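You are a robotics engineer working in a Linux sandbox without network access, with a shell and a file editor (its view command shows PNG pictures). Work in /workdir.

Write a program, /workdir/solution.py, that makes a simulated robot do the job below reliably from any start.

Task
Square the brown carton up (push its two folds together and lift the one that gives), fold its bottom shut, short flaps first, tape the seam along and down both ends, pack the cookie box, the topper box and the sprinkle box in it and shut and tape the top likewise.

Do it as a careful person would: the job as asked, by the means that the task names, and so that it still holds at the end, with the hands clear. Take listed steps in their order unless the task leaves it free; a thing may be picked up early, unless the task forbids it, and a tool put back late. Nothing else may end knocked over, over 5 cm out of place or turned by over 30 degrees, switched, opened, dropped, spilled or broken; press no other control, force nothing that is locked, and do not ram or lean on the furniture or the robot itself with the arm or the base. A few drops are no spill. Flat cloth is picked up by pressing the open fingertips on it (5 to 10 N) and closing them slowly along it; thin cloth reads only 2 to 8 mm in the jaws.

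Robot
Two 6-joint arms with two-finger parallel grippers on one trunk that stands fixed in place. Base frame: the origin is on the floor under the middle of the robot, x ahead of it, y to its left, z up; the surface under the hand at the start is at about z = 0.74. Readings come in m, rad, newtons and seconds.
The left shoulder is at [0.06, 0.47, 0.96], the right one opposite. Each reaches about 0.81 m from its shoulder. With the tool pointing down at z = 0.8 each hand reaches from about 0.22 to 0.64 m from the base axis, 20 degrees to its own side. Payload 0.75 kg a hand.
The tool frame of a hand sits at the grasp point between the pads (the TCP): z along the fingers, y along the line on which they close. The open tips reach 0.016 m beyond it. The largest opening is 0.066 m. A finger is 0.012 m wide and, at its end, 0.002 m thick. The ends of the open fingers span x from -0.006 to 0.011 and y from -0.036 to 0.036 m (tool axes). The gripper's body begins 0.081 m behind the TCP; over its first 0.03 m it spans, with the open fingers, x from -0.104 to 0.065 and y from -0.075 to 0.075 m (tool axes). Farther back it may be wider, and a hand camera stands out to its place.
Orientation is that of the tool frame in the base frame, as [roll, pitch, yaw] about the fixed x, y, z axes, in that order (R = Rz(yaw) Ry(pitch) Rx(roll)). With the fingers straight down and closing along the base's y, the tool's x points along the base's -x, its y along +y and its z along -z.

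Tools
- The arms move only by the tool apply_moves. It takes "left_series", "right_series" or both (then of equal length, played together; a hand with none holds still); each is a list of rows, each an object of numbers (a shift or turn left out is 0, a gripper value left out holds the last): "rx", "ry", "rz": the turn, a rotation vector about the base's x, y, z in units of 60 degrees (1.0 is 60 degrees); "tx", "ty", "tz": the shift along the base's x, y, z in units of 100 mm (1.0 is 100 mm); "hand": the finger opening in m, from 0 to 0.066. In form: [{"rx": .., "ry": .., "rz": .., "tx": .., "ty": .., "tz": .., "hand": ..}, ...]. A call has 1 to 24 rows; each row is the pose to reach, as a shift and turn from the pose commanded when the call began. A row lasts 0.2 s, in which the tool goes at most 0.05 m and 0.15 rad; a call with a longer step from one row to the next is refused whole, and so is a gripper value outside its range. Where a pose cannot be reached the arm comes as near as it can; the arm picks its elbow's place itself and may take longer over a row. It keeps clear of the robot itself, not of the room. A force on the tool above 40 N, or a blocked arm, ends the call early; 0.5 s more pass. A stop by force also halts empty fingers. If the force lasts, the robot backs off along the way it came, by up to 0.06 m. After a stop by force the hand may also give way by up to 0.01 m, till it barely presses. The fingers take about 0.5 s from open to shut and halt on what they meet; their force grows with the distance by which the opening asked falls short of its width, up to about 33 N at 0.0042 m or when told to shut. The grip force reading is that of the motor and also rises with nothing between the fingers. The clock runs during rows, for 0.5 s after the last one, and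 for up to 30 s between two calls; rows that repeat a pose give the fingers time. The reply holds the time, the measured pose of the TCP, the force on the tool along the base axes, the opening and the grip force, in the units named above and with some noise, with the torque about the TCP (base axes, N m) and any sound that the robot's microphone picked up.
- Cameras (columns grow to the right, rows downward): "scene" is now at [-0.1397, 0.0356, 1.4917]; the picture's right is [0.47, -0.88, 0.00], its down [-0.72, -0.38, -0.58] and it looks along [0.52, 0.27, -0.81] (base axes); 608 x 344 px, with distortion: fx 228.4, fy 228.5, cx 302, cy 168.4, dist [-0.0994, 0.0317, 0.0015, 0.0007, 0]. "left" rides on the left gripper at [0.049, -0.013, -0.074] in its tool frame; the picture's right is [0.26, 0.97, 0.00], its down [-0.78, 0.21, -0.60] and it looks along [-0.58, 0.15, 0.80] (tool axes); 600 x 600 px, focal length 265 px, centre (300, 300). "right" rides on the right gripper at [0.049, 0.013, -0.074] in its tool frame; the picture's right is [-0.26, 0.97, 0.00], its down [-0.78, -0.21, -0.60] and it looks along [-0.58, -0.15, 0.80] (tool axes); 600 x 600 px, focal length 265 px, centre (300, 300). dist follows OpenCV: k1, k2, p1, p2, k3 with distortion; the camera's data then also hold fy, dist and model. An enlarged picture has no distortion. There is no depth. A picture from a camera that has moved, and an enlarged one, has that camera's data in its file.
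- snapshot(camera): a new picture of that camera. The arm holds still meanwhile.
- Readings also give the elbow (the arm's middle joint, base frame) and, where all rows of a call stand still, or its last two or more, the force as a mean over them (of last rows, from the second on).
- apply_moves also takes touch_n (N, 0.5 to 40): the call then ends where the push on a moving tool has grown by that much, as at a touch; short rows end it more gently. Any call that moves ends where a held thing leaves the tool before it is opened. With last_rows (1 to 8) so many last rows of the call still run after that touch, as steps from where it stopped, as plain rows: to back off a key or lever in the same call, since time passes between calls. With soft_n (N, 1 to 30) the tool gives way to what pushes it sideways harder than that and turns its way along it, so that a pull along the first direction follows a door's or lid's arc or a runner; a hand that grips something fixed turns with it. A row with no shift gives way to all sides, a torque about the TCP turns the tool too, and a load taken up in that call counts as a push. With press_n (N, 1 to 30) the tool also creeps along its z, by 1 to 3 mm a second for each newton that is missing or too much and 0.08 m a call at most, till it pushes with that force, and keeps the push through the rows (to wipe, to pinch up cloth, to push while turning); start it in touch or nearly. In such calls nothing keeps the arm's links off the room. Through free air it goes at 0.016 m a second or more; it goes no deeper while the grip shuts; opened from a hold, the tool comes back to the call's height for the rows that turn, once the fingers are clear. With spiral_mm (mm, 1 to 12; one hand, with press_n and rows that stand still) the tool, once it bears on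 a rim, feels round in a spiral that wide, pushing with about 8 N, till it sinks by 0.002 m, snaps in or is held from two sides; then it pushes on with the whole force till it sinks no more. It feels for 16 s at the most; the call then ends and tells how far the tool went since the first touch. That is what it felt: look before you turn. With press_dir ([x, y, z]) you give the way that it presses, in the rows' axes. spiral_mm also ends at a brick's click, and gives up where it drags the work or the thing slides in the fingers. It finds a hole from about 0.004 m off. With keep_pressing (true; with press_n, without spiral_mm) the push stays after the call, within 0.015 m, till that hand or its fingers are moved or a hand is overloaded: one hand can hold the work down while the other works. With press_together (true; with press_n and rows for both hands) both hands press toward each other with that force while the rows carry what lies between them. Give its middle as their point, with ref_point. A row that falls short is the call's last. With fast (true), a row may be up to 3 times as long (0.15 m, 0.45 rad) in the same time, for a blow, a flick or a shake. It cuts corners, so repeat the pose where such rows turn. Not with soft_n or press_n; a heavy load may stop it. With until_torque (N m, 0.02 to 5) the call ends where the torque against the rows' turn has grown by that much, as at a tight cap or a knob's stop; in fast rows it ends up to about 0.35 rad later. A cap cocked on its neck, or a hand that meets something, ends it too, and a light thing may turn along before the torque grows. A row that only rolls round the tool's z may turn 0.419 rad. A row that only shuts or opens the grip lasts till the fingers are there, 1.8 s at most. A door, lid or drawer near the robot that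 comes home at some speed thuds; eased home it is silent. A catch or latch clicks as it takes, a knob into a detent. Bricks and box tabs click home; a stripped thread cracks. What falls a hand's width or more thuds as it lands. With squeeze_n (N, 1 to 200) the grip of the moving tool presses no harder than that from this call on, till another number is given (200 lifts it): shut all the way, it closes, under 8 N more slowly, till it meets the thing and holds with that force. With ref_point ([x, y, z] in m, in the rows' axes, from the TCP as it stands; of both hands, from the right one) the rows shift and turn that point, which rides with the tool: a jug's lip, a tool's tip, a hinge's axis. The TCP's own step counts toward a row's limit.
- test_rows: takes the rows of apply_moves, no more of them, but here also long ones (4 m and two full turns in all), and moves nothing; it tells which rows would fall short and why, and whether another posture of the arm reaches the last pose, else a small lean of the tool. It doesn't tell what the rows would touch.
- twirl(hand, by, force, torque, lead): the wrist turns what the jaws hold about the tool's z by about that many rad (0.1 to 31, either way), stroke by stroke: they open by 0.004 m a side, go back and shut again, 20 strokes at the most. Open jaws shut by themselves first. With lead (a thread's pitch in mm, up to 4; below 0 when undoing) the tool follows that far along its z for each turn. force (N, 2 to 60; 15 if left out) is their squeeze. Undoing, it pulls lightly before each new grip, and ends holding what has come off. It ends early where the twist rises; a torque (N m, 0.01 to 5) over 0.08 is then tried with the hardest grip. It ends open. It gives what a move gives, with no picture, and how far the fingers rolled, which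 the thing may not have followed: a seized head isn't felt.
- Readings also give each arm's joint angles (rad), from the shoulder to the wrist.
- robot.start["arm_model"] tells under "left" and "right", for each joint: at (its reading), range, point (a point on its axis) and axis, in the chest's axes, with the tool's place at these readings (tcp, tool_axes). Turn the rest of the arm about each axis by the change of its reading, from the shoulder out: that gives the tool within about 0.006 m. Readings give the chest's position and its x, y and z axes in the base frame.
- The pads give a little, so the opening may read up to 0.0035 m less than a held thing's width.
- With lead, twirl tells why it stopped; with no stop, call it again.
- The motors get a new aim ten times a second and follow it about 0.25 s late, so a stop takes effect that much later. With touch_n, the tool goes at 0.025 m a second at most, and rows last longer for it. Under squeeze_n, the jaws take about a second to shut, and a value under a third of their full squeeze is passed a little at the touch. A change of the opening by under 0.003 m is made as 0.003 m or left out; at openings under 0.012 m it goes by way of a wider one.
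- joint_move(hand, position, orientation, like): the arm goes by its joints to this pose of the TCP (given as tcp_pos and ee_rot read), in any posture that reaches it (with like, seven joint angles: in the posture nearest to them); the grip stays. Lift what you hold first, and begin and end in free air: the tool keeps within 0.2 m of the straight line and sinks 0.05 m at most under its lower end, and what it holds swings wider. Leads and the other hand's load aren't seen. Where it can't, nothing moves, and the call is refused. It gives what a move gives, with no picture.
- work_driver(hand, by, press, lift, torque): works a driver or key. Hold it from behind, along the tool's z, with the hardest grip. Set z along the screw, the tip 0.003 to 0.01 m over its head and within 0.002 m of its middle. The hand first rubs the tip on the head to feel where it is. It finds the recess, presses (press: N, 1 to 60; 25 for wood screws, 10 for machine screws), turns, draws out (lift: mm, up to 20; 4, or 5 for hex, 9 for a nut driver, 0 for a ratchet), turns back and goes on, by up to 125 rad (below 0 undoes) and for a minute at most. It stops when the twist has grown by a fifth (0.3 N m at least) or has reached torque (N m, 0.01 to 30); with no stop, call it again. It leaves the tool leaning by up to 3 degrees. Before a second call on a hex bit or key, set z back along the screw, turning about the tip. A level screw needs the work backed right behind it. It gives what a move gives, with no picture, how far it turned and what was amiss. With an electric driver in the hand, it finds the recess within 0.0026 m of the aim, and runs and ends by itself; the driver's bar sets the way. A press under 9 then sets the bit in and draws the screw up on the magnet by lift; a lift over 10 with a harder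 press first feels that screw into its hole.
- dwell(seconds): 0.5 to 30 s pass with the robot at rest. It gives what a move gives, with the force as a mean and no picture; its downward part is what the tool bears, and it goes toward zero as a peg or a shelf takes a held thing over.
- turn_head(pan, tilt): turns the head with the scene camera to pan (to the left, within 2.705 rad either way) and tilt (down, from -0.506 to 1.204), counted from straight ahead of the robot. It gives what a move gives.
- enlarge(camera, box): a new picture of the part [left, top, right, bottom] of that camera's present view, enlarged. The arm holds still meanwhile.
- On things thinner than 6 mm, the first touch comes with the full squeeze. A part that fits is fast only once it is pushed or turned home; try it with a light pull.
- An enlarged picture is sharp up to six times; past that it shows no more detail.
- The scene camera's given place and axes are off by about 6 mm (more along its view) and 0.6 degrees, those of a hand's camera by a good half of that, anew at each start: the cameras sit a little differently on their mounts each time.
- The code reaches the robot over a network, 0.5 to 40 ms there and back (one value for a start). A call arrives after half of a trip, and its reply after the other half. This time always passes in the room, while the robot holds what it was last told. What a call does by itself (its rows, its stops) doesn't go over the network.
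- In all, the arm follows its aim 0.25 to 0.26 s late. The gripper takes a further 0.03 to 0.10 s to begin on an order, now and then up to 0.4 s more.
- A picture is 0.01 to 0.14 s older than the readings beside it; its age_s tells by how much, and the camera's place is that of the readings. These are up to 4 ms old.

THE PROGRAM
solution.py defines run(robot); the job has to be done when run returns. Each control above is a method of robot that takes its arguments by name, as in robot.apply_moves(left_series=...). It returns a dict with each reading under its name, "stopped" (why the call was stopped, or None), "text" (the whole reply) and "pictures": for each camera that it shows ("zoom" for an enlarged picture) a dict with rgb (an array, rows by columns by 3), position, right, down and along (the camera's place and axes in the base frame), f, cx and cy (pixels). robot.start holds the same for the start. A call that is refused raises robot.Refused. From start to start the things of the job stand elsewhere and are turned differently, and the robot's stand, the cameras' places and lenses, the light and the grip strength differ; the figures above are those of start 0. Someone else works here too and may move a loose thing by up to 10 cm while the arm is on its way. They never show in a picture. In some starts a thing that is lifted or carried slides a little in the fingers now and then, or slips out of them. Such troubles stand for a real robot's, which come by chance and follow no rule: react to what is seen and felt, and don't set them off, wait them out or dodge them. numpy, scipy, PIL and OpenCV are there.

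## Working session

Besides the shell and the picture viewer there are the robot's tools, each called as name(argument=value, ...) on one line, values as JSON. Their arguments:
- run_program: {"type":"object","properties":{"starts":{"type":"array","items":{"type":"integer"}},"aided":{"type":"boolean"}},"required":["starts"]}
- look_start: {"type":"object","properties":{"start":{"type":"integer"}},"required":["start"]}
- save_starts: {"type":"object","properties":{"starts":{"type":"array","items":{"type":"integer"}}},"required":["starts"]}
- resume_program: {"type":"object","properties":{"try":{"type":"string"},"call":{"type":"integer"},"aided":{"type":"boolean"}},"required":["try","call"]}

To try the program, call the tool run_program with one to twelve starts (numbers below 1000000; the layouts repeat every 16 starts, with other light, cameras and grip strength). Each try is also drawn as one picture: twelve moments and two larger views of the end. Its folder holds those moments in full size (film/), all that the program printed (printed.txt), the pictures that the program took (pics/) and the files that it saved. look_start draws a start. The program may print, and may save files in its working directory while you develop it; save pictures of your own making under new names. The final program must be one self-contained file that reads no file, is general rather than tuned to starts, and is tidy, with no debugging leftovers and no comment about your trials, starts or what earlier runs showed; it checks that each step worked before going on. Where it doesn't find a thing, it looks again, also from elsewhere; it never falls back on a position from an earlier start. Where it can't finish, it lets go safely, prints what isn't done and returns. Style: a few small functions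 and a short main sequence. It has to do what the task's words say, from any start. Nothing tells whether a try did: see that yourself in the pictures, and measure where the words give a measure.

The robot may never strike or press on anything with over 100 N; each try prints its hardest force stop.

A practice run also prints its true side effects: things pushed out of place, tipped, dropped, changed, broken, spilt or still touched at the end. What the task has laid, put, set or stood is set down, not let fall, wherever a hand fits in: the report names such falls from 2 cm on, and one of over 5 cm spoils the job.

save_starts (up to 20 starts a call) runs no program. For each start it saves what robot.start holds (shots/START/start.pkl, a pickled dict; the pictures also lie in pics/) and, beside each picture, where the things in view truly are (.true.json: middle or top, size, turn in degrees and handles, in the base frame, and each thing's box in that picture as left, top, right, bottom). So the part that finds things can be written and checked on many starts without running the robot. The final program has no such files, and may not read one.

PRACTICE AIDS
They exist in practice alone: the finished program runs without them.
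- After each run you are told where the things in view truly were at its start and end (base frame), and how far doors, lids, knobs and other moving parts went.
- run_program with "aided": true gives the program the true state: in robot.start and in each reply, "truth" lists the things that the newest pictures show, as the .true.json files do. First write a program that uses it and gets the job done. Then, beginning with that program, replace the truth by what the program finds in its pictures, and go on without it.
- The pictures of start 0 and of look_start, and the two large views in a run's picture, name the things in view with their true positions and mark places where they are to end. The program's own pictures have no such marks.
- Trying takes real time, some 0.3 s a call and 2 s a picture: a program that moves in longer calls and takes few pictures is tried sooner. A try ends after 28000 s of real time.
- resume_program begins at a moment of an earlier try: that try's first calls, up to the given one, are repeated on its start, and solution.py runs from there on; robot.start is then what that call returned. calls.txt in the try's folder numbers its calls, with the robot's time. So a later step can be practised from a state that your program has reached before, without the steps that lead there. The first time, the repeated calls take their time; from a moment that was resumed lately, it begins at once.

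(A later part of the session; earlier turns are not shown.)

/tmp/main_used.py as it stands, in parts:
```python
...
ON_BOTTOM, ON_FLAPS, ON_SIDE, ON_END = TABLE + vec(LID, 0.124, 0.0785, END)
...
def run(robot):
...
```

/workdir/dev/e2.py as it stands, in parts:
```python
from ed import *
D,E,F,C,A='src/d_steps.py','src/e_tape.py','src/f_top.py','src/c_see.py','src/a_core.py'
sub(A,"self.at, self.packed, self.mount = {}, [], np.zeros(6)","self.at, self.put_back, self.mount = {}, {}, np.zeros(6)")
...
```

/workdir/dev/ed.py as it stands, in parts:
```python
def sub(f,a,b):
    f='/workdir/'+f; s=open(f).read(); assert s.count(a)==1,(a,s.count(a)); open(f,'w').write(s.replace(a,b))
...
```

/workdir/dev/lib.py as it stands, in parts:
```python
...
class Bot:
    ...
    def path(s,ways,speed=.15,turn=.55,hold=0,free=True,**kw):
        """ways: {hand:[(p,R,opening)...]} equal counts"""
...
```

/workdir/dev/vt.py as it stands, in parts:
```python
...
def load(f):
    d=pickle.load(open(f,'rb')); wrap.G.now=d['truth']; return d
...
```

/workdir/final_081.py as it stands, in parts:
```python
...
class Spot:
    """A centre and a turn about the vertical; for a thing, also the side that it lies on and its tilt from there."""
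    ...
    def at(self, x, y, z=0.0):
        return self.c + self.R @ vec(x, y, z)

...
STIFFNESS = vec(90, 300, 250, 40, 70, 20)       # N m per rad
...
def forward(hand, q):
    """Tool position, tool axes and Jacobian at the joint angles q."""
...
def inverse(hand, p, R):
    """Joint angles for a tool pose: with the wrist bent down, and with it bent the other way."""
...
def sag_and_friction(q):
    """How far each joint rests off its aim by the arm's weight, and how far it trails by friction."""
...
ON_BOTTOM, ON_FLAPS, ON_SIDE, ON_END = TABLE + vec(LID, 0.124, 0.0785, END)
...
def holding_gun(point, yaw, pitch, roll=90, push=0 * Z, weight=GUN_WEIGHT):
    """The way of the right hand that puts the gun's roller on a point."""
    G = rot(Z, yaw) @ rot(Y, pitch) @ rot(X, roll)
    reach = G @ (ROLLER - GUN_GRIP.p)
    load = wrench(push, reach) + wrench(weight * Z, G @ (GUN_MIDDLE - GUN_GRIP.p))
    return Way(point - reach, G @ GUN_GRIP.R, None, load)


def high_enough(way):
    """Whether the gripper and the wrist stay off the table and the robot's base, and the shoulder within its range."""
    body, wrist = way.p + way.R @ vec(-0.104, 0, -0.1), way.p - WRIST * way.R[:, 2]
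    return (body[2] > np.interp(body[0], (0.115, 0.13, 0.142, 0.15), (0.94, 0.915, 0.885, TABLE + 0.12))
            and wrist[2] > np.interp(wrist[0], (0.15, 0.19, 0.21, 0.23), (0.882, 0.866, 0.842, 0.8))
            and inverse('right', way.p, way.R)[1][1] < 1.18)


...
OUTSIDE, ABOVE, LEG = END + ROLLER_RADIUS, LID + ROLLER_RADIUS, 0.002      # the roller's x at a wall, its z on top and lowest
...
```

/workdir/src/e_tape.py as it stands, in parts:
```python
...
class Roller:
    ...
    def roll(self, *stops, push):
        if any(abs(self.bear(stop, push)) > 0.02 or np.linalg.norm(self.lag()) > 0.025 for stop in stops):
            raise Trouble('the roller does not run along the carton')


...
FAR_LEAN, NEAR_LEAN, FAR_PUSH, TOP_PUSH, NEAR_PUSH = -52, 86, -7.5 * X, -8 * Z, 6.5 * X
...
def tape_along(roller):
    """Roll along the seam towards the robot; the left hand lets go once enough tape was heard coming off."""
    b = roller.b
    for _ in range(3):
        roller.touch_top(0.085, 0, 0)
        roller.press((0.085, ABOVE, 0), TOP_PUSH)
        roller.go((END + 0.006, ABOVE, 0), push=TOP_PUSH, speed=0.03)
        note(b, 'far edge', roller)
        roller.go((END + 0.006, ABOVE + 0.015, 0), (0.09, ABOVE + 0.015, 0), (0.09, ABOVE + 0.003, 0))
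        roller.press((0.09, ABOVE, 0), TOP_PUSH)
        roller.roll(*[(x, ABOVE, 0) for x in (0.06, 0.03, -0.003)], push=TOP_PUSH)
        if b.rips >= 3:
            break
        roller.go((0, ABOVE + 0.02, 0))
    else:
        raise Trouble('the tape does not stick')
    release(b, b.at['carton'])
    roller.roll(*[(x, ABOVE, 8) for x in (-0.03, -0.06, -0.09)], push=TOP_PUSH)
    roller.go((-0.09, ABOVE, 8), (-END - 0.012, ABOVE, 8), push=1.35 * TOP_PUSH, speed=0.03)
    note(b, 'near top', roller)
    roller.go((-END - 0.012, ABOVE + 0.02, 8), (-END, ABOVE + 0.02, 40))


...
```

View /workdir/v/a.png

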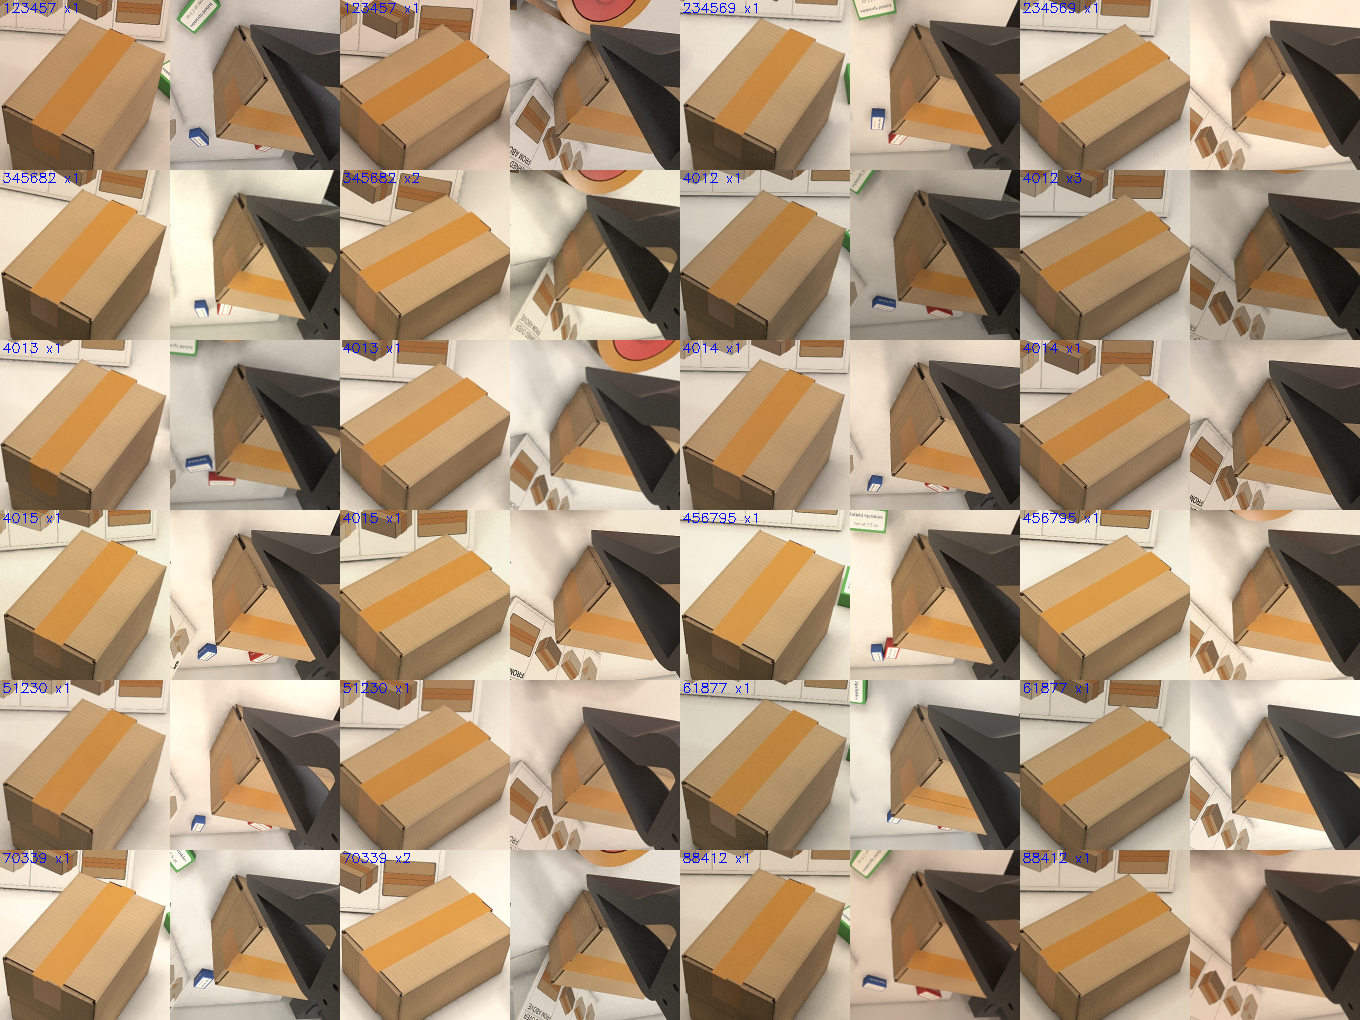

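View /workdir/v/b.png

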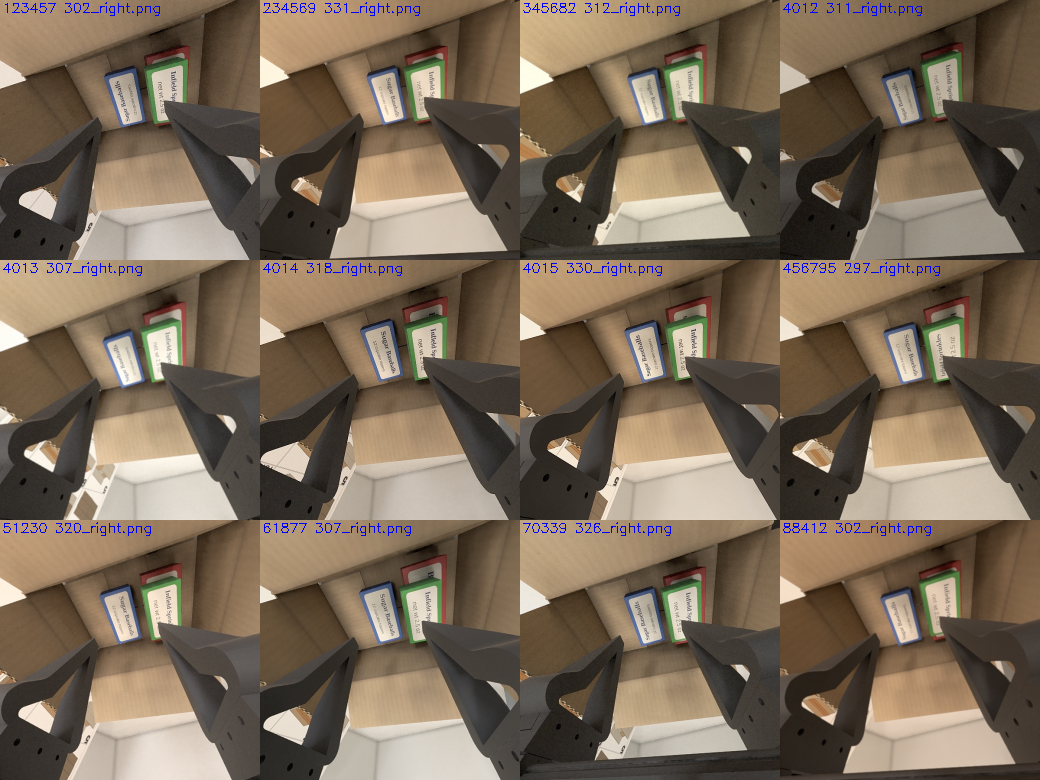

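```bash
cd /workdir; python - <<'EOF'
import difflib,re
def L(r): return [l.split() for l in open(f'runs/{r}/calls.txt')]
for a,b in (('081_start4003','082_start70339'),('081_start4009','082_start234569'),('082_start88412','082_start4012')):
    A,B=L(a),L(b)
    print(b)
    for op in difflib.SequenceMatcher(None,[' '.join(x[3:]) for x in A],[' '.join(x[3:]) for x in B],autojunk=False).get_opcodes():
        if op[0]!='equal' and (op[4]-op[3])-(op[2]-op[1])>2: print('  ',op, B[op[3]][:3])
EOF
ls runs/082_start234569/pics | grep png | tr '\n' ' ' | cut -c1-1500; echo; ls runs/082_start70339/pics | grep png | tr '\n' ' ' | cut -c1-1600; echo;  ls runs/082_start4012/pics | grep png | tail -32 | tr '\n' ' '; cat dev/pv.py
```

```text
082_start70339
   ('insert', 45, 45, 45, 48) ['46', '68.6', 's']
   ('insert', 47, 47, 50, 55) ['51', '76.7', 's']
   ('insert', 149, 149, 158, 165) ['159', '288.8', 's']
   ('insert', 367, 367, 382, 386) ['383', '715.3', 's']
   ('insert', 376, 376, 395, 446) ['396', '739.9', 's']
082_start234569
   ('insert', 40, 40, 40, 47) ['41', '61.5', 's']
   ('insert', 247, 247, 253, 273) ['254', '439.9', 's']
082_start4012
   ('insert', 143, 143, 144, 152) ['145', '244.7', 's']
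   ('insert', 367, 367, 370, 376) ['371', '644.3', 's']
   ('insert', 376, 376, 385, 473) ['386', '675.8', 's']
000_left.png 000_right.png 000_scene.png 002_scene.png 005_zoom.png 008_zoom.png 010_zoom.png 012_zoom.png 015_zoom.png 017_zoom.png 020_zoom.png 023_left.png 024_right.png 026_zoom.png 034_zoom.png 041_zoom.png 049_zoom.png 056_zoom.png 081_zoom.png 082_zoom.png 093_zoom.png 094_zoom.png 103_zoom.png 112_zoom.png 128_zoom.png 130_zoom.png 135_zoom.png 146_zoom.png 162_zoom.png 180_zoom.png 208_zoom.png 209_zoom.png 211_right.png 213_zoom.png 214_zoom.png 227_zoom.png 228_zoom.png 238_zoom.png 239_zoom.png 253_zoom.png 254_zoom.png 255_zoom.png 257_left.png 258_zoom.png 271_left.png 275_zoom.png 276_zoom.png 278_left.png 291_left.png 294_zoom.png 295_zoom.png 297_right.png 310_zoom.png 313_left.png 316_zoom.png 318_right.png 331_right.png 334_zoom.png 353_zoom.png 360_zoom.png 361_zoom.png 363_zoom.png 368_zoom.png 380_zoom.png 395_zoom.png 411_zoom.png 441_zoom.png 442_zoom.png 444_right.png 446_zoom.png 

000_left.png 000_right.png 000_scene.png 002_scene.png 005_zoom.png 008_zoom.png 010_zoom.png 012_zoom.png 015_zoom.png 017_zoom.png 020_zoom.png 023_left.png 024_right.png 026_zoom.png 034_zoom.png 041_zoom.png 049_zoom.png 060_zoom.png 067_zoom.png 090_zoom.png 091_zoom.png 102_zoom.png 103_zoom.png 112_zoom.png 120_zoom.png 137_zoom.png 139_zoom.png 143_zoom.png 154_zoom.png 171_zoom.png 188_zoom.png 225_zoom.png 226_zoom.png 229_right.png 231_zoom.png 232_zoom.png 244_zoom.png 245_zoom.png 256_zoom.png 257_zoom.png 271_zoom.png 272_zoom.png 273_zoom.png 275_left.png 288_left.png 291_zoom.png 292_zoom.png 294_left.png 307_left.png 310_zoom.png 311_zoom.png 314_right.png 326_right.png 330_zoom.png 348_zoom.png 356_zoom.png 357_zoom.png 359_zoom.png 363_zoom.png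 373_zoom.png 388_zoom.png 405_zoom.png 437_zoom.png 438_zoom.png 440_right.png 442_zoom.png 443_zoom.png 447_zoom.png 455_zoom.png 490_zoom.png 491_zoom.png 493_right.png 495_zoom.png 

292_left.png 295_zoom.png 296_zoom.png 298_right.png 311_right.png 314_zoom.png 333_zoom.png 340_zoom.png 341_zoom.png 343_zoom.png 348_zoom.png 360_zoom.png 375_zoom.png 391_zoom.png 427_zoom.png 428_zoom.png 430_right.png 432_zoom.png 435_zoom.png 439_zoom.png 450_zoom.png 473_zoom.png 474_zoom.png 476_right.png 478_zoom.png 481_zoom.png 485_zoom.png 496_zoom.png 519_zoom.png 520_zoom.png 522_right.png 524_zoom.png import sys,glob,cv2,numpy as np
from PIL import Image
# pv cols scale gamma run:pattern... : montage of pics/*.png
cols,s,g=int(sys.argv[1]),float(sys.argv[2]),float(sys.argv[3]); ims=[]
for p in sys.argv[4:]:
    r,ks=p.split(':')
    for k in ks.split(','):
      fs=sorted(glob.glob(f'/workdir/runs/{r}/pics/*.png'))
      for f in ([fs[int(k)]] if k[0]=='-' else sorted(glob.glob(f'/workdir/runs/{r}/pics/{k}*.png'))):
        im=np.array(Image.open(f).convert('RGB')); im=((im/255.)**g*255).astype('uint8')
        if im.shape[0]==im.shape[1]: im=im[130:470]
        im=cv2.resize(im,(int(608*s),int(344*s)),interpolation=cv2.INTER_AREA)
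        cv2.putText(im,f.split('/')[-3][9:]+' '+f.split('/')[-1][:-4],(2,12),0,.4,(0,0,255)); ims.append(im)
while len(ims)%cols: ims.append(ims[0]*0)
Image.fromarray(np.vstack([np.hstack(ims[i:i+cols]) for i in range(0,len(ims),cols)])).save('/workdir/v/a.png')
```

```bash
cd /workdir; python dev/pv.py 4 0.56 0.8 082_start70339:034,041,049,060 082_start234569:295,297,310,316 082_start4012:428,430,474,476,520,522 082_start70339:438,440; sed -n 36,58p runs/082_start70339/calls.txt | tr '\n' ';'; echo; sed -n 250,276p runs/082_start234569/calls.txt | tr '\n' ';'
```

```text
36 53.9 s apply_moves;37 56.0 s apply_moves;38 57.7 s apply_moves;39 60.2 s apply_moves;40 60.2 s enlarge;41 63.3 s apply_moves;42 64.2 s apply_moves;43 65.3 s apply_moves;44 66.2 s apply_moves;45 67.1 s apply_moves;46 68.6 s apply_moves;47 70.2 s apply_moves;48 72.5 s apply_moves;49 72.5 s enlarge;50 75.8 s apply_moves;51 76.7 s apply_moves;52 78.6 s apply_moves;53 80.3 s apply_moves;54 82.7 s apply_moves;55 82.7 s enlarge;56 86.2 s apply_moves;57 87.1 s apply_moves;58 87.8 s apply_moves;
250 434.1 s snapshot;251 435.4 s apply_moves;252 439.1 s apply_moves;253 439.1 s enlarge;254 439.9 s enlarge;255 443.0 s apply_moves;256 443.0 s snapshot;257 444.1 s apply_moves;258 445.0 s apply_moves;259 445.9 s apply_moves;260 450.0 s apply_moves;261 452.1 s apply_moves;262 453.2 s apply_moves;263 453.9 s apply_moves;264 454.8 s apply_moves;265 455.6 s apply_moves;266 456.6 s apply_moves;267 458.7 s apply_moves;268 458.7 s enlarge;269 463.4 s apply_moves;270 464.8 s apply_moves;271 464.8 s snapshot;272 466.0 s apply_moves;273 469.8 s apply_moves;274 469.8 s enlarge;275 472.7 s apply_moves;276 472.7 s snapshot;
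```

View /workdir/v/a.png

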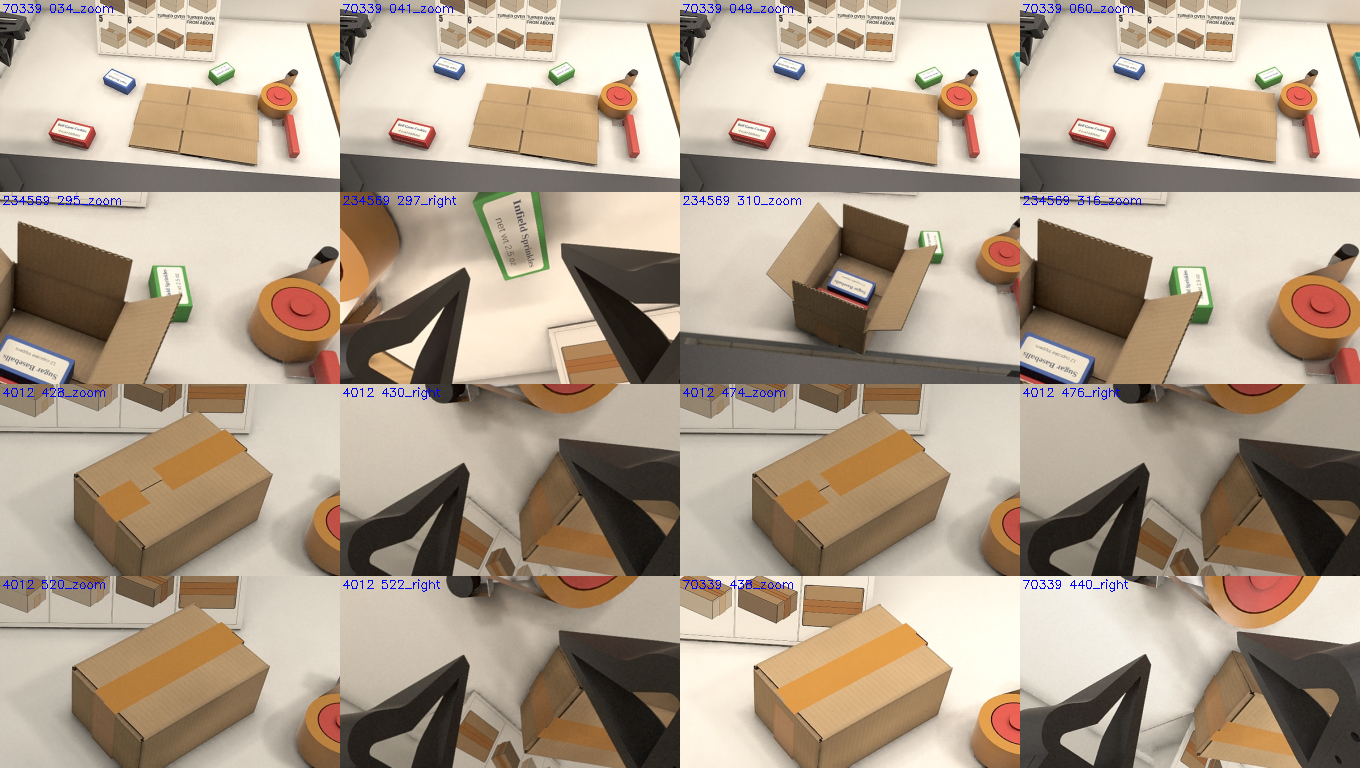

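```bash
cd /workdir; python - <<'EOF'
import glob,json,subprocess
args=[]
for r in ('081_start4007','081_start4009','082_start345682','079_start2011','080_start3015','082_start70339'):
    fs=sorted(glob.glob(f'runs/{r}/pics/*.png')); n=[int(f.split('/')[-1].split('_')[0]) for f in fs]; k=[f.split('_')[-1][0] for f in fs]
    P=lambda i: json.load(open(fs[i][:-3]+'json'))['position']
    cks=[i for i in range(3,len(fs)) if k[i]=='r' and k[i-1]=='z' and k[i-2]=='z' and n[i-1]-n[i-2]<=2 and P(i)[0]>.44 and abs(P(i)[1]+.2)<.14 and .93<P(i)[2]]
    print(r,[(n[i],round(P(i)[2],2)) for i in cks])
    i=cks[-2]; args.append(f'{r}:{n[i-1]:03d},{n[i]:03d}')
subprocess.run(['python','dev/pv.py','4','0.56','0.8',*args])
EOF
ls runs/080_start3015; grep -n "bear\|near top\|far edge" runs/080_start3015/printed.txt | head -60 | cut -c1-220
```

```text
081_start4007 [(217, 1.02), (427, 0.95), (473, 0.95)]
081_start4009 [(205, 1.03), (415, 0.95), (461, 0.95)]
082_start345682 [(213, 1.03), (425, 0.95), (471, 0.95)]
079_start2011 [(199, 1.02), (409, 0.95), (456, 0.95)]
080_start3015 [(212, 1.03), (425, 0.95), (471, 0.95)]
082_start70339 [(229, 1.02), (440, 0.95), (493, 0.95)]
calls.txt
film
film.png
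log.txt
main_used.py
pics
printed.txt
see
solution.py
st
```

View /workdir/v/a.png

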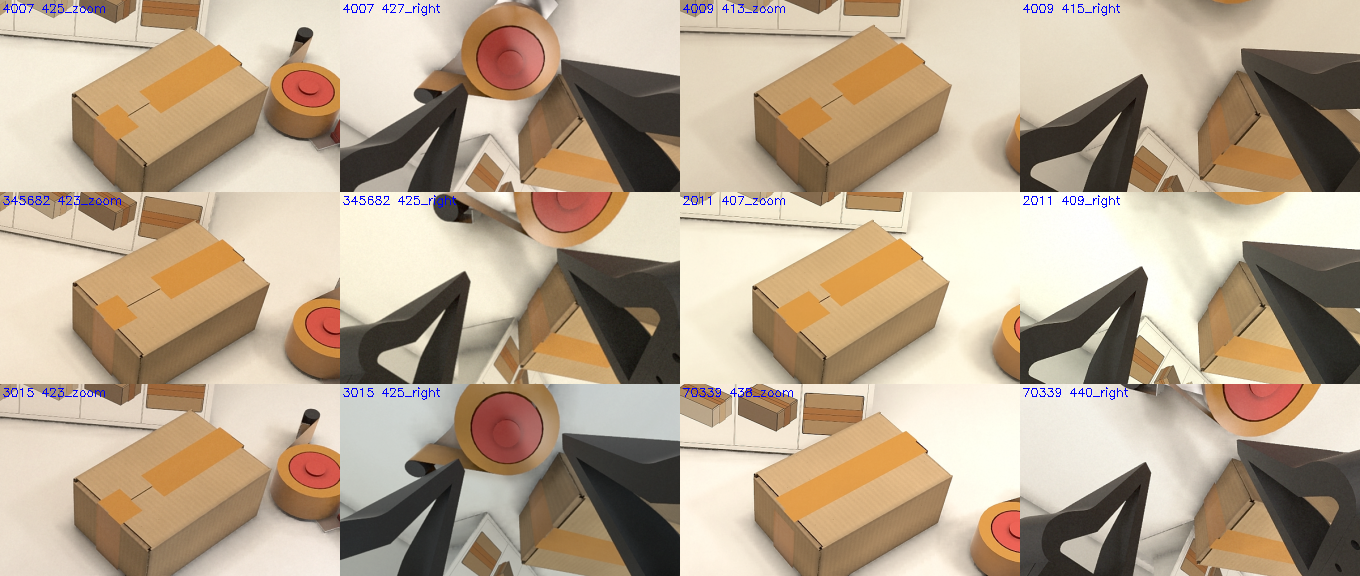

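```bash
cd /workdir; grep -n "def note" -A28 runs/080_start3015/main_used.py | cut -c1-260 | head -60; grep -n "bear\|near top\|far edge" runs/080_start3015/log.txt | cut -c1-230 | sed -n '3,12p;18,28p;33,44p'; grep -n "def release" -A14 src/d_steps.py
```

```text
70:[136] bear [85 62 0] true[84 -5 61] cant[0 -2] lag[-3 4 1] sh[0 -10 5]+0 Tq0.32 w21.8 c[7 -1 0]-0 g[-47 -3 -8] 
71:[137] far edge [119 62 0] true[120 -3 55] cant[0 0] lag[-6 3 7] sh[0 -10 5]+4 Tq-0.02 w21.8 c[7 -1 0]-0 rip g[-48 -4 -6] 
72:[139] bear [90 62 0] true[86 -4 61] cant[0 -1] lag[-1 2 1] sh[0 -10 5]+4 Tq0.47 w21.8 c[7 -1 0]-0 rip g[-48 -3 -7] 
73:[140] bear [60 62 0] true[63 -8 61] cant[-1 0] lag[-10 6 0] sh[0 -10 4]+2 Tq0.20 w21.8 c[7 -1 0]-0 rip g[-48 -3 -6] 
74:[141] bear [30 62 0] true[35 -7 61] cant[-1 0] lag[-9 6 0] sh[0 -10 4]+6 Tq0.18 w21.8 c[7 -1 0]-0 rip g[-48 -3 -6] 
75:[142] bear [-3 62 0] true[1 -4 61] cant[-1 0] lag[-9 5 0] sh[0 -10 4]+6 Tq0.18 w21.8 c[7 -1 0]-0 rip g[-48 -4 -6] 
76:[144] bear [-30 62 8] true[-27 -7 61] cant[0 0] lag[-6 5 0] sh[0 -10 4]+5 Tq0.07 w21.8 c[8 0 0]-0 rip g[-48 -5 -7] 
77:[145] bear [-60 62 8] true[-55 -5 61] cant[0 0] lag[-7 5 0] sh[0 -10 4]+5 Tq0.04 w21.8 c[8 0 0]-0 rip g[-48 -5 -7] 
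78:[146] bear [-90 62 8] true[-89 -7 61] cant[0 0] lag[-4 6 0] sh[0 -10 4]+5 Tq0.12 w21.8 c[8 0 0]-0 rip g[-48 -6 -6] 
79:[147] near top [-125 62 8] true[-125 -6 48] cant[1 2] lag[0 6 13] sh[0 -10 4]+6 Tq0.18 w21.8 c[8 0 0]-0 rip g[-48 -7 -6] 
179:[331] bear [85 62 0] true[80 -3 61] cant[0 -2] lag[-2 2 1] sh[-4 -10 6]+0 Tq0.32 w21.8 c[6 -2 0]0 g[-48 -3 -8] 
180:[332] far edge [119 62 0] true[112 -1 60] cant[0 -1] lag[-2 -1 1] sh[-4 -10 5]+2 Tq0.06 w21.8 c[6 -2 0]0 rip g[-48 -3 -7] 
181:[334] bear [90 62 0] true[81 -5 61] cant[0 -1] lag[0 2 1] sh[-4 -10 5]+2 Tq0.43 w21.8 c[6 -2 0]0 rip g[-48 -3 -6] 
182:[335] bear [60 62 0] true[61 -5 61] cant[-1 -1] lag[-8 3 0] sh[-4 -10 4]+2 Tq0.21 w21.8 c[6 -2 0]0 rip g[-48 -3 -6] 
183:[336] bear [30 62 0] true[29 -4 61] cant[0 -1] lag[-7 3 0] sh[-4 -10 4]+3 Tq0.20 w21.8 c[6 -2 0]0 rip g[-48 -3 -7] 
184:[337] bear [-3 62 0] true[-3 -5 61] cant[-1 0] lag[-8 3 0] sh[-4 -10 4]+3 Tq0.21 w21.8 c[6 -2 0]0 rip g[-48 -4 -6] 
185:[339] bear [-30 62 8] true[-35 -4 63] cant[0 0] lag[0 3 -2] sh[-4 -10 4]+3 Tq0.17 w21.8 c[6 -2 0]0 rip g[-47 -4 -6] 
186:[340] bear [-60 62 8] true[-65 -3 61] cant[0 0] lag[-1 1 1] sh[-4 -10 6]+3 Tq0.15 w21.8 c[6 -2 0]0 g[-48 -5 -5] 
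188:[341] bear [-90 62 8] true[-93 -1 61] cant[0 -1] lag[-2 -1 0] sh[-4 -10 5]+1 Tq0.12 w21.8 c[6 -2 0]0 snap, rip g[-48 -5 -6] 
189:[342] near top [-125 62 8] true[-128 -12 44] cant[0 1] lag[-1 7 17] sh[-4 -10 4]-1 Tq0.15 w21.8 c[6 -2 0]0 rip g[-48 -6 -6] 
193:[352] bear [-125 36 86] true[-125 8 39] cant[4 3] lag[-1 -2 -5] sh[-6 -1 0]+0 Tq0.61 w21.8 c[4 -3 0]0 g[-43 -1 -5] 
218:[401] bear [90 62 0] true[85 -5 61] cant[0 1] lag[0 0 1] sh[2 -4 1]+0 Tq0.34 w21.8 c[7 -3 0]-0 rip g[-52 -2 -4] 
219:[402] bear [60 62 0] true[64 -6 61] cant[0 1] lag[-8 3 0] sh[2 -4 0]+0 Tq0.19 w21.8 c[7 -3 0]-0 rip g[-51 -3 -3] 
220:[403] bear [30 62 0] true[34 -4 61] cant[0 1] lag[-7 3 0] sh[2 -4 1]+3 Tq0.19 w21.8 c[7 -3 0]-0 rip g[-51 -3 -4] 
221:[404] bear [-3 62 0] true[1 -3 61] cant[0 1] lag[-7 2 0] sh[2 -4 1]+3 Tq0.18 w21.8 c[7 -3 0]-0 rip g[-51 -4 -4] 
222:[406] bear [-30 62 8] true[-27 -5 61] cant[0 1] lag[-4 3 -1] sh[2 -4 1]+2 Tq0.11 w21.8 c[7 -3 0]-0 rip g[-51 -5 -3] 
223:[407] bear [-60 62 8] true[-58 1 61] cant[0 1] lag[-2 -1 0] sh[2 -4 1]+3 Tq0.14 w21.8 c[7 -3 0]-0 rip g[-51 -5 -3] 
224:[408] bear [-90 62 8] true[-88 -4 61] cant[0 2] lag[-3 -2 0] sh[2 -4 1]-1 Tq0.13 w21.8 c[7 -3 0]-0 rip g[-51 -6 -3] 
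225:[409] near top [-125 62 8] true[-127 -11 44] cant[0 3] lag[0 7 17] sh[2 -4 1]-2 Tq0.14 w21.8 c[7 -3 0]-0 rip g[-51 -6 -3] 
400:def release(b, carton):
401-    if b.holding:
402-        b.holding = False
403-        b.go('left', moved(b.arm['left'].want, 0.02 * Z), moved(b.arm['left'].want, carton.R @ vec(-0.05, 0.17, 0.07), 0.04))
404-
405-
406-def take_over(b, carton):
407-    """The left hand spreads its fingers from its flap over both, which frees the right hand."""
408-    along = (b.arm['right'].want.p - carton.c) @ carton.R[:, 0]
409-    b.go('right', *[on_long_flap(carton, 'right', x, 84, push=-3 * Z) for x in (along, 0.03)],
410-         on_long_flap(carton, 'right', 0.03, push=-8 * Z), speed=0.08, touching=True)
411-    note(b, 'slid')
412-    point = on_flap(carton, Y, 90, LONG_RHO, 0.003, HOLD_AT)
413-    ways = []
414-    for share in (0.25, 0.5, 0.75, 1):
```

```bash
cd /workdir; grep -n "Spot(vec(" src/d_steps.py src/f_top.py | cut -c1-200; cat > /tmp/j.py <<'EOF'
import sys; sys.path.insert(0,'/workdir')
from final_081 import *
np.set_printoptions(precision=1,suppress=True,linewidth=200)
def show(c,path):
    last=None
    for x,lean in path:
        w=holding_gun(c.at(x,0,ABOVE),c.yaw,90-lean,90)
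        q=inverse('right',w.p,w.R)[1]
        J=forward('right',q)[2]; r=c.at(x,0,ABOVE)-w.p
        Jz=J[2]+np.cross(J[3:].T,r)[:,2]
        fr=sag_and_friction(q)[1]; C=(Jz**2/STIFFNESS).sum()
        print(f'{x:6.3f} {lean:3.0f} ok{int(high_enough(w))} q',np.degrees(q),'dq',None if last is None else np.degrees(q-last),'frN',Jz*fr/C,'k %.1f'%(1e-3/C)); last=q
if __name__=='__main__':
    show(Spot((0.503,-0.05,ON_BOTTOM),43),[(.09,0),(.06,0),(.03,0),(-.003,0),(-.03,8),(-.06,8),(-.09,8),(-.125,8)])
EOF
python /tmp/j.py
```

```text
src/d_steps.py:27:    return things(b, but) + [(Spot(vec(b.edge - 0.99, 0, 0), 0), 1), (Spot(vec(0, 1.58, 0), 0), 1),
src/d_steps.py:28:                             (Spot(vec(1.64, 0.115, 0), 0), vec(1, 0.23)), (Spot(b.gun_home.c - 1.2 * Y, 0), 1)]
src/d_steps.py:49:    return Spot(vec(*goals[np.argmin(cost)], box.c[2]), box.yaw)
src/d_steps.py:107:    return Spot(vec(max(0.37, b.edge + 0.095), max(0.01, b.gun_home.c[1] + 0.235), ON_FLAPS), -27)
src/d_steps.py:111:    return Spot(vec(max(0.355, b.edge + 0.085), max(0.02, b.gun_home.c[1] + 0.235), ON_BOTTOM), -18)
src/d_steps.py:116:    return Spot(vec(0.41, max(-0.125, b.gun_home.c[1] + 0.125) + FLAT_HALF[1], TABLE), 0)
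src/d_steps.py:239:        stops = [holding(Spot(vec(*lying.toward(goal, share).c[:2], up), lying.toward(goal, share).yaw), pitch)
src/d_steps.py:263:    return Spot(vec(max(0.34, b.edge + 0.07), 0, ON_FLAPS), -90)
src/f_top.py:29:    b.at['carton'] = Spot(vec(*carton.at(0.04, 0)[:2], ON_END), carton.yaw)
src/f_top.py:190:        spot = Spot(vec(0.501, y, ON_BOTTOM), np.interp(y, (-0.05, 0), (-49, -43)))
 0.090   0 ok0 q [  28.8   72.1   13.4  -88.9 -104.2   94.6] dq None frN [ 0.  -4.6 -0.9  0.3  0.   0.2] k 0.5
 0.060   0 ok0 q [  28.2   71.9   13.4  -88.8 -104.7   94.9] dq [-0.6 -0.2  0.   0.1 -0.6  0.2] frN [ 0.  -4.7 -0.9  0.3  0.   0.2] k 0.5
 0.030   0 ok0 q [  27.6   71.7   13.4  -88.6 -105.3   95.1] dq [-0.6 -0.2  0.   0.1 -0.6  0.3] frN [ 0.  -4.7 -0.9  0.3  0.   0.2] k 0.5
-0.003   0 ok0 q [  26.8   71.4   13.4  -88.5 -106.1   95.4] dq [-0.8 -0.3  0.   0.2 -0.7  0.3] frN [ 0.  -4.7 -0.9  0.3  0.   0.2] k 0.5
-0.030   8 ok0 q [  25.5   70.6   13.4  -88.1 -107.4   88.3] dq [-1.4 -0.8  0.   0.4 -1.3 -7.2] frN [ 0.  -4.6 -0.9  0.3  0.   0. ] k 0.5
-0.060   8 ok1 q [  24.6   59.7   34.7  -91.5 -108.3   77.4] dq [ -0.9 -10.9  21.3  -3.4  -0.9 -10.9] frN [ 0.  -4.5 -0.9  0.3 -0.   0. ] k 0.5
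-0.090   8 ok1 q [  23.6   50.    53.6  -94.7 -108.8   67.7] dq [-1.  -9.7 18.9 -3.2 -0.5 -9.7] frN [ 0.  -4.4 -0.9  0.3 -0.1  0. ] k 0.6
-0.125   8 ok1 q [  22.4   42.3   68.3  -97.5 -109.3   60.2] dq [-1.3 -7.7 14.7 -2.8 -0.5 -7.5] frN [ 0.  -4.2 -0.9  0.3 -0.1  0. ] k 0.6
```

```bash
cd /workdir; cat > /tmp/j2.py <<'EOF'
from j import *
P=[(.09,0),(.06,0),(.03,0),(-.003,0),(-.03,8),(-.06,8),(-.09,8),(-.125,8)]
print('top'); show(Spot((0.503,-0.05,ON_BOTTOM),-48),P)
print('top lean0'); show(Spot((0.503,-0.05,ON_BOTTOM),-48),[(x,0) for x,_ in P])
print('bottom'); show(Spot((0.37,0.01,ON_FLAPS),-27),P)
print('bottom lean0'); show(Spot((0.37,0.01,ON_FLAPS),-27),[(x,0) for x,_ in P])
EOF
cd /tmp; python j2.py
```

```text
top
 0.090   0 ok1 q [ 27.6  26.1  98.4 -24.4 -37.   20. ] dq None frN [ 0.  -3.2 -3.1  0.1 -0.2  0.1] k 0.4
 0.060   0 ok1 q [ 31.5  25.1 100.1 -17.8 -36.5  14.5] dq [ 3.9 -1.   1.7  6.6  0.5 -5.4] frN [ 0.  -3.2 -3.2  0.1 -0.2  0.1] k 0.4
 0.030   0 ok1 q [ 35.5  24.4 101.3 -11.1 -36.2   9. ] dq [ 4.  -0.7  1.2  6.8  0.3 -5.5] frN [ 0.  -3.1 -3.2  0.1 -0.2  0.1] k 0.4
-0.003   0 ok1 q [ 40.   24.  101.9  -3.4 -36.    2.8] dq [ 4.5 -0.4  0.6  7.6  0.2 -6.2] frN [ 0.  -3.1 -3.2  0.  -0.2  0.1] k 0.4
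-0.030   8 ok1 q [ 47.1  23.9 101.4   8.9 -35.6 -15.2] dq [  7.2  -0.1  -0.5  12.3   0.3 -18. ] frN [ 0.  -3.2 -3.3 -0.  -0.2  0. ] k 0.4
-0.060   8 ok1 q [ 51.2  24.5 100.4  15.8 -35.9 -20.9] dq [ 4.   0.6 -1.   6.9 -0.3 -5.7] frN [ 0.  -3.2 -3.3 -0.  -0.2  0. ] k 0.4
-0.090   8 ok1 q [ 55.1  25.4  98.9  22.5 -36.4 -26.4] dq [ 3.9  0.9 -1.6  6.7 -0.4 -5.6] frN [ 0.  -3.3 -3.3 -0.  -0.2  0. ] k 0.4
-0.125   8 ok1 q [ 59.6  26.8  96.3  30.  -37.1 -32.8] dq [ 4.4  1.4 -2.5  7.6 -0.7 -6.3] frN [ 0.  -3.4 -3.3 -0.1 -0.2  0. ] k 0.4
top lean0
 0.090   0 ok1 q [ 27.6  26.1  98.4 -24.4 -37.   20. ] dq None frN [ 0.  -3.2 -3.1  0.1 -0.2  0.1] k 0.4
 0.060   0 ok1 q [ 31.5  25.1 100.1 -17.8 -36.5  14.5] dq [ 3.9 -1.   1.7  6.6  0.5 -5.4] frN [ 0.  -3.2 -3.2  0.1 -0.2  0.1] k 0.4
 0.030   0 ok1 q [ 35.5  24.4 101.3 -11.1 -36.2   9. ] dq [ 4.  -0.7  1.2  6.8  0.3 -5.5] frN [ 0.  -3.1 -3.2  0.1 -0.2  0.1] k 0.4
-0.003   0 ok1 q [ 40.   24.  101.9  -3.4 -36.    2.8] dq [ 4.5 -0.4  0.6  7.6  0.2 -6.2] frN [ 0.  -3.1 -3.2  0.  -0.2  0.1] k 0.4
-0.030   0 ok1 q [ 43.7  24.  101.9   2.8 -36.   -2.3] dq [ 3.7 -0.   0.   6.3  0.  -5.1] frN [ 0.  -3.1 -3.3  0.  -0.2  0.1] k 0.4
-0.060   0 ok1 q [ 47.7  24.3 101.4   9.8 -36.1  -7.9] dq [ 4.1  0.3 -0.5  6.9 -0.1 -5.6] frN [ 0.  -3.1 -3.3  0.  -0.2  0.1] k 0.4
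-0.090   0 ok1 q [ 51.8  24.9 100.4  16.6 -36.4 -13.5] dq [ 4.   0.6 -1.1  6.8 -0.3 -5.6] frN [ 0.  -3.2 -3.3  0.  -0.2  0.1] k 0.4
-0.125   0 ok1 q [ 56.3  26.   98.4  24.3 -37.  -19.9] dq [ 4.6  1.1 -2.   7.7 -0.5 -6.4] frN [ 0.  -3.3 -3.2 -0.  -0.2  0.1] k 0.4
bottom
 0.090   0 ok1 q [ 37.3  17.   97.  -49.8 -34.6  44.3] dq None frN [ 0.  -3.  -3.3  0.1 -0.2  0.1] k 0.4
 0.060   0 ok1 q [ 41.1  14.9 100.1 -43.5 -32.8  38.6] dq [ 3.8 -2.1  3.1  6.3  1.8 -5.7] frN [ 0.  -2.9 -3.4  0.1 -0.2  0.1] k 0.4
 0.030   0 ok1 q [ 45.1  13.2 102.7 -36.5 -31.1  32.3] dq [ 4.  -1.7  2.6  7.1  1.7 -6.3] frN [ 0.  -2.8 -3.5  0.1 -0.2  0.1] k 0.4
-0.003   0 ok1 q [ 49.8  11.7 104.8 -27.8 -29.4  24.6] dq [ 4.6 -1.5  2.2  8.7  1.6 -7.7] frN [ 0.  -2.7 -3.5  0.1 -0.2  0.1] k 0.4
-0.030   8 ok1 q [ 57.5  10.  106.6 -12.1 -27.2   2.8] dq [  7.8  -1.7   1.8  15.7   2.3 -21.8] frN [ 0.  -2.7 -3.7  0.  -0.2  0. ] k 0.4
-0.060   8 ok1 q [ 62.1   9.7 107.   -2.1 -26.8  -6.1] dq [ 4.5 -0.3  0.4 10.   0.4 -8.9] frN [ 0.  -2.7 -3.7  0.  -0.2  0. ] k 0.4
-0.090   8 ok1 q [ 66.6   9.9 106.8   8.  -26.9 -15.1] dq [ 4.5  0.1 -0.2 10.1 -0.2 -9. ] frN [ 0.  -2.7 -3.7 -0.  -0.2  0. ] k 0.4
-0.125   8 ok1 q [ 71.8  10.5 105.9  19.3 -27.8 -25.2] dq [  5.2   0.6  -0.9  11.3  -0.8 -10.1] frN [ 0.  -2.8 -3.7 -0.  -0.2  0. ] k 0.4
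bottom lean0
 0.090   0 ok1 q [ 37.3  17.   97.  -49.8 -34.6  44.3] dq None frN [ 0.  -3.  -3.3  0.1 -0.2  0.1] k 0.4
 0.060   0 ok1 q [ 41.1  14.9 100.1 -43.5 -32.8  38.6] dq [ 3.8 -2.1  3.1  6.3  1.8 -5.7] frN [ 0.  -2.9 -3.4  0.1 -0.2  0.1] k 0.4
 0.030   0 ok1 q [ 45.1  13.2 102.7 -36.5 -31.1  32.3] dq [ 4.  -1.7  2.6  7.1  1.7 -6.3] frN [ 0.  -2.8 -3.5  0.1 -0.2  0.1] k 0.4
-0.003   0 ok1 q [ 49.8  11.7 104.8 -27.8 -29.4  24.6] dq [ 4.6 -1.5  2.2  8.7  1.6 -7.7] frN [ 0.  -2.7 -3.5  0.1 -0.2  0.1] k 0.4
-0.030   0 ok1 q [ 53.7  10.8 106.1 -19.9 -28.4  17.6] dq [ 3.9 -0.9  1.3  7.9  1.1 -7. ] frN [ 0.  -2.7 -3.6  0.1 -0.2  0.1] k 0.4
-0.060   0 ok1 q [ 58.2  10.2 107.  -10.4 -27.6   9.3] dq [ 4.5 -0.6  0.9  9.4  0.8 -8.4] frN [ 0.  -2.6 -3.6  0.1 -0.2  0.1] k 0.4
-0.090   0 ok1 q [ 62.7  10.  107.3  -0.6 -27.3   0.5] dq [ 4.5 -0.2  0.3  9.8  0.3 -8.7] frN [ 0.  -2.6 -3.6  0.  -0.2  0.1] k 0.4
-0.125   0 ok1 q [ 68.   10.2 107.   10.9 -27.6  -9.7] dq [  5.3   0.2  -0.3  11.5  -0.3 -10.2] frN [ 0.  -2.7 -3.6  0.  -0.2  0.1] k 0.4
```

```bash
cd /workdir; sed -n 30,104p src/d_steps.py; sed -n 22,48p runs/082_start70339/calls.txt | tr '\n' ';' | sed 's/apply_moves/m/g'; echo; sed -n 22,48p runs/081_start4003/calls.txt | tr '\n' ';' | sed 's/apply_moves/m/g'; ls runs/082_start70339/film
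```

```text
def nearer_hand(point):
    return min(SIDE, key=lambda hand: radius(hand, point))


def free_place(b, name, keep_out, reach):
    """The nearest place for a box that is out of the zones and within reach, by a clear straight way."""
    box, solid = b.at[name], obstacles(b, name)
    outline = np.array([box.at(x, y)[:2] - box.c[:2] for x in np.linspace(-0.5, 0.5, 5) * BOXES[name][0]
                        for y in vec(-0.5, 0.5) * BOXES[name][1]])
    if clearance(box.c[:2] + outline, keep_out).min() > 0 and radius(nearer_hand(box.c), box.c) < reach + 0.01:
        return box
    shifts = np.mgrid[-24:25, -24:25].reshape(2, -1).T * 0.01
    goals, ways = box.c[:2] + shifts, box.c[:2] + shifts * np.linspace(0.1, 1, 8)[:, None, None]
    squeeze = np.maximum(0, 0.012 - clearance(goals[:, None] + outline, keep_out + solid).min(-1))
    bump = np.maximum(0, -clearance(ways[:, :, None] + outline, solid).min((0, 2)))
    stretch = np.maximum(0, np.linalg.norm(goals - SHOULDER[nearer_hand(box.c)][:2], axis=1) - reach)
    by_gun = np.maximum(0, 0.045 - clearance(goals[:, None] + outline, gun_zones(b.gun_home)).min(-1))
    cost = np.linalg.norm(shifts, axis=1) + 12 * (squeeze + bump + stretch) + 3 * by_gun
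    return Spot(vec(*goals[np.argmin(cost)], box.c[2]), box.yaw)


def reaching(hand, point, least=0):
    """Tool axes that lean towards the shoulder as far as it takes to reach the point."""
    lean = np.degrees(np.arcsin(np.clip((radius(hand, point) - 0.545) / 0.216, sin(least), sin(48 if point[2] < TABLE + 0.045 else 65))))
    return outward(hand, point) @ rot(Y, -lean)


def off_carton(b, hand, point):
    """The lean towards the shoulder that keeps the gripper off the carton when its fingers are at the point."""
    if 'carton' not in b.at:
        return 0
    places = np.array([point, point + 0.1 * unit(SHOULDER[hand] - point)])[:, :2]
    here, behind = clearance(places, [(b.at['carton'], vec(END, HALF_WIDTH))])
    return 30 * (here < min(0.13, behind))


def drag(b, tracks, press):
    """Press a fingertip of each hand named on the first point of its track and draw it through the others."""
    def finger(hand, point, up, push):
        R = reaching(hand, point, 20 if len(tracks) > 1 else off_carton(b, hand, tracks[hand][0]))
        return tip(point + (up + 0.009 * np.hypot(*R[:2, 2])) * Z, R, 0, push)

    def ways(part, up=0.0, force=0.0):
        return {hand: [finger(hand, point, up, force * (0.4 * unit(track[-1] - track[0]) * (len(track[part]) > 1) - Z))
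                       for point in track[part]] for hand, track in tracks.items()}

    first, last = slice(0, 1), slice(-1, None)
    b.move({hand: ways(first, 0.1)[hand] + ways(first, 0.02)[hand] for hand in tracks})
    b.move(ways(first, 0, press), speed=0.06, touching=True)
    note(b, 'pressed')
    b.move(ways(slice(None), 0, press), speed=0.08, touching=True)
    note(b, 'drawn')
    b.move({hand: ways(last)[hand] + ways(last, 0.1)[hand] for hand in tracks})
    b.park(*tracks)


def make_room(b, names, keep_out, reach):
    """Slide boxes out of the zones, and to within reach. The finger goes deeper on one that did not follow it."""
    depth = dict.fromkeys(names, 0.001)
    for _ in range(8):
        goals = {name: free_place(b, name, keep_out, reach) for name in names}
        names_left = [name for name in names if not goals[name].near(b.at[name], 0.015, 360)]
        if not names_left:
            return
        name = names_left[0]
        start, way = b.at[name], goals[name].c - b.at[name].c
        top = start.c + Z * (BOXES[name][2] / 2 - depth[name]) - 0.003 * unit(way)
        drag(b, {nearer_hand(top): np.linspace(top, top + way, 4)}, 5)
        b.at[name] = goals[name]
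        look_at_table(b, *names)
        if b.at[name].near(start, np.linalg.norm(way) / 2, 360):
            depth[name] = min(0.009, depth[name] + 0.004)


22 31.6 s enlarge;23 34.5 s m;24 35.4 s m;25 36.7 s m;26 38.2 s m;27 39.8 s m;28 39.8 s enlarge;29 43.0 s m;30 43.9 s m;31 45.9 s m;32 47.4 s m;33 49.5 s m;34 49.5 s enlarge;35 53.0 s m;36 53.9 s m;37 56.0 s m;38 57.7 s m;39 60.2 s m;40 60.2 s enlarge;41 63.3 s m;42 64.2 s m;43 65.3 s m;44 66.2 s m;45 67.1 s m;46 68.6 s m;47 70.2 s m;48 72.5 s m;
22 30.8 s enlarge;23 33.6 s m;24 34.6 s m;25 36.0 s m;26 37.5 s m;27 39.1 s m;28 39.2 s enlarge;29 42.2 s m;30 43.2 s m;31 45.1 s m;32 46.7 s m;33 48.9 s m;34 48.9 s enlarge;35 52.5 s m;36 53.5 s m;37 55.4 s m;38 56.9 s m;39 59.5 s m;40 59.5 s enlarge;41 62.8 s m;42 63.7 s m;43 65.6 s m;44 67.4 s m;45 69.7 s m;46 69.7 s enlarge;47 73.1 s m;48 74.1 s m;00_0s.png
01_21s.png
02_60s.png
03_86s.png
04_134s.png
05_176s.png
06_258s.png
07_322s.png
08_452s.png
09_574s.png
10_749s.png
11_825s.png
```

```bash
cd /workdir; cat > /tmp/e.py <<'EOF'
from ed import sub
sub('src/e_tape.py', """    roller.roll(*[(x, ABOVE, 8) for x in (-0.03, -0.06, -0.09)], push=TOP_PUSH)
""", """    roller.roll(*[(x, ABOVE, 8) for x in (-0.03, -0.06, -0.09)], push=1.5 * TOP_PUSH)       # shoulder and elbow turn back here
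""")
EOF
cd dev; PYTHONPATH=. python /tmp/e.py; python build.py; cd ..; python dev/chk.py; diff solution.py final_081.py; cp solution.py final_083.py; cp -r src src_083
```

```text
1874 lines
undefined []
unused ['JOINT_RANGE', 'run'] []
1925 lines
1523c1523
<     roller.roll(*[(x, ABOVE, 8) for x in (-0.03, -0.06, -0.09)], push=1.5 * TOP_PUSH)       # shoulder and elbow turn back here
---
>     roller.roll(*[(x, ABOVE, 8) for x in (-0.03, -0.06, -0.09)], push=TOP_PUSH)
```

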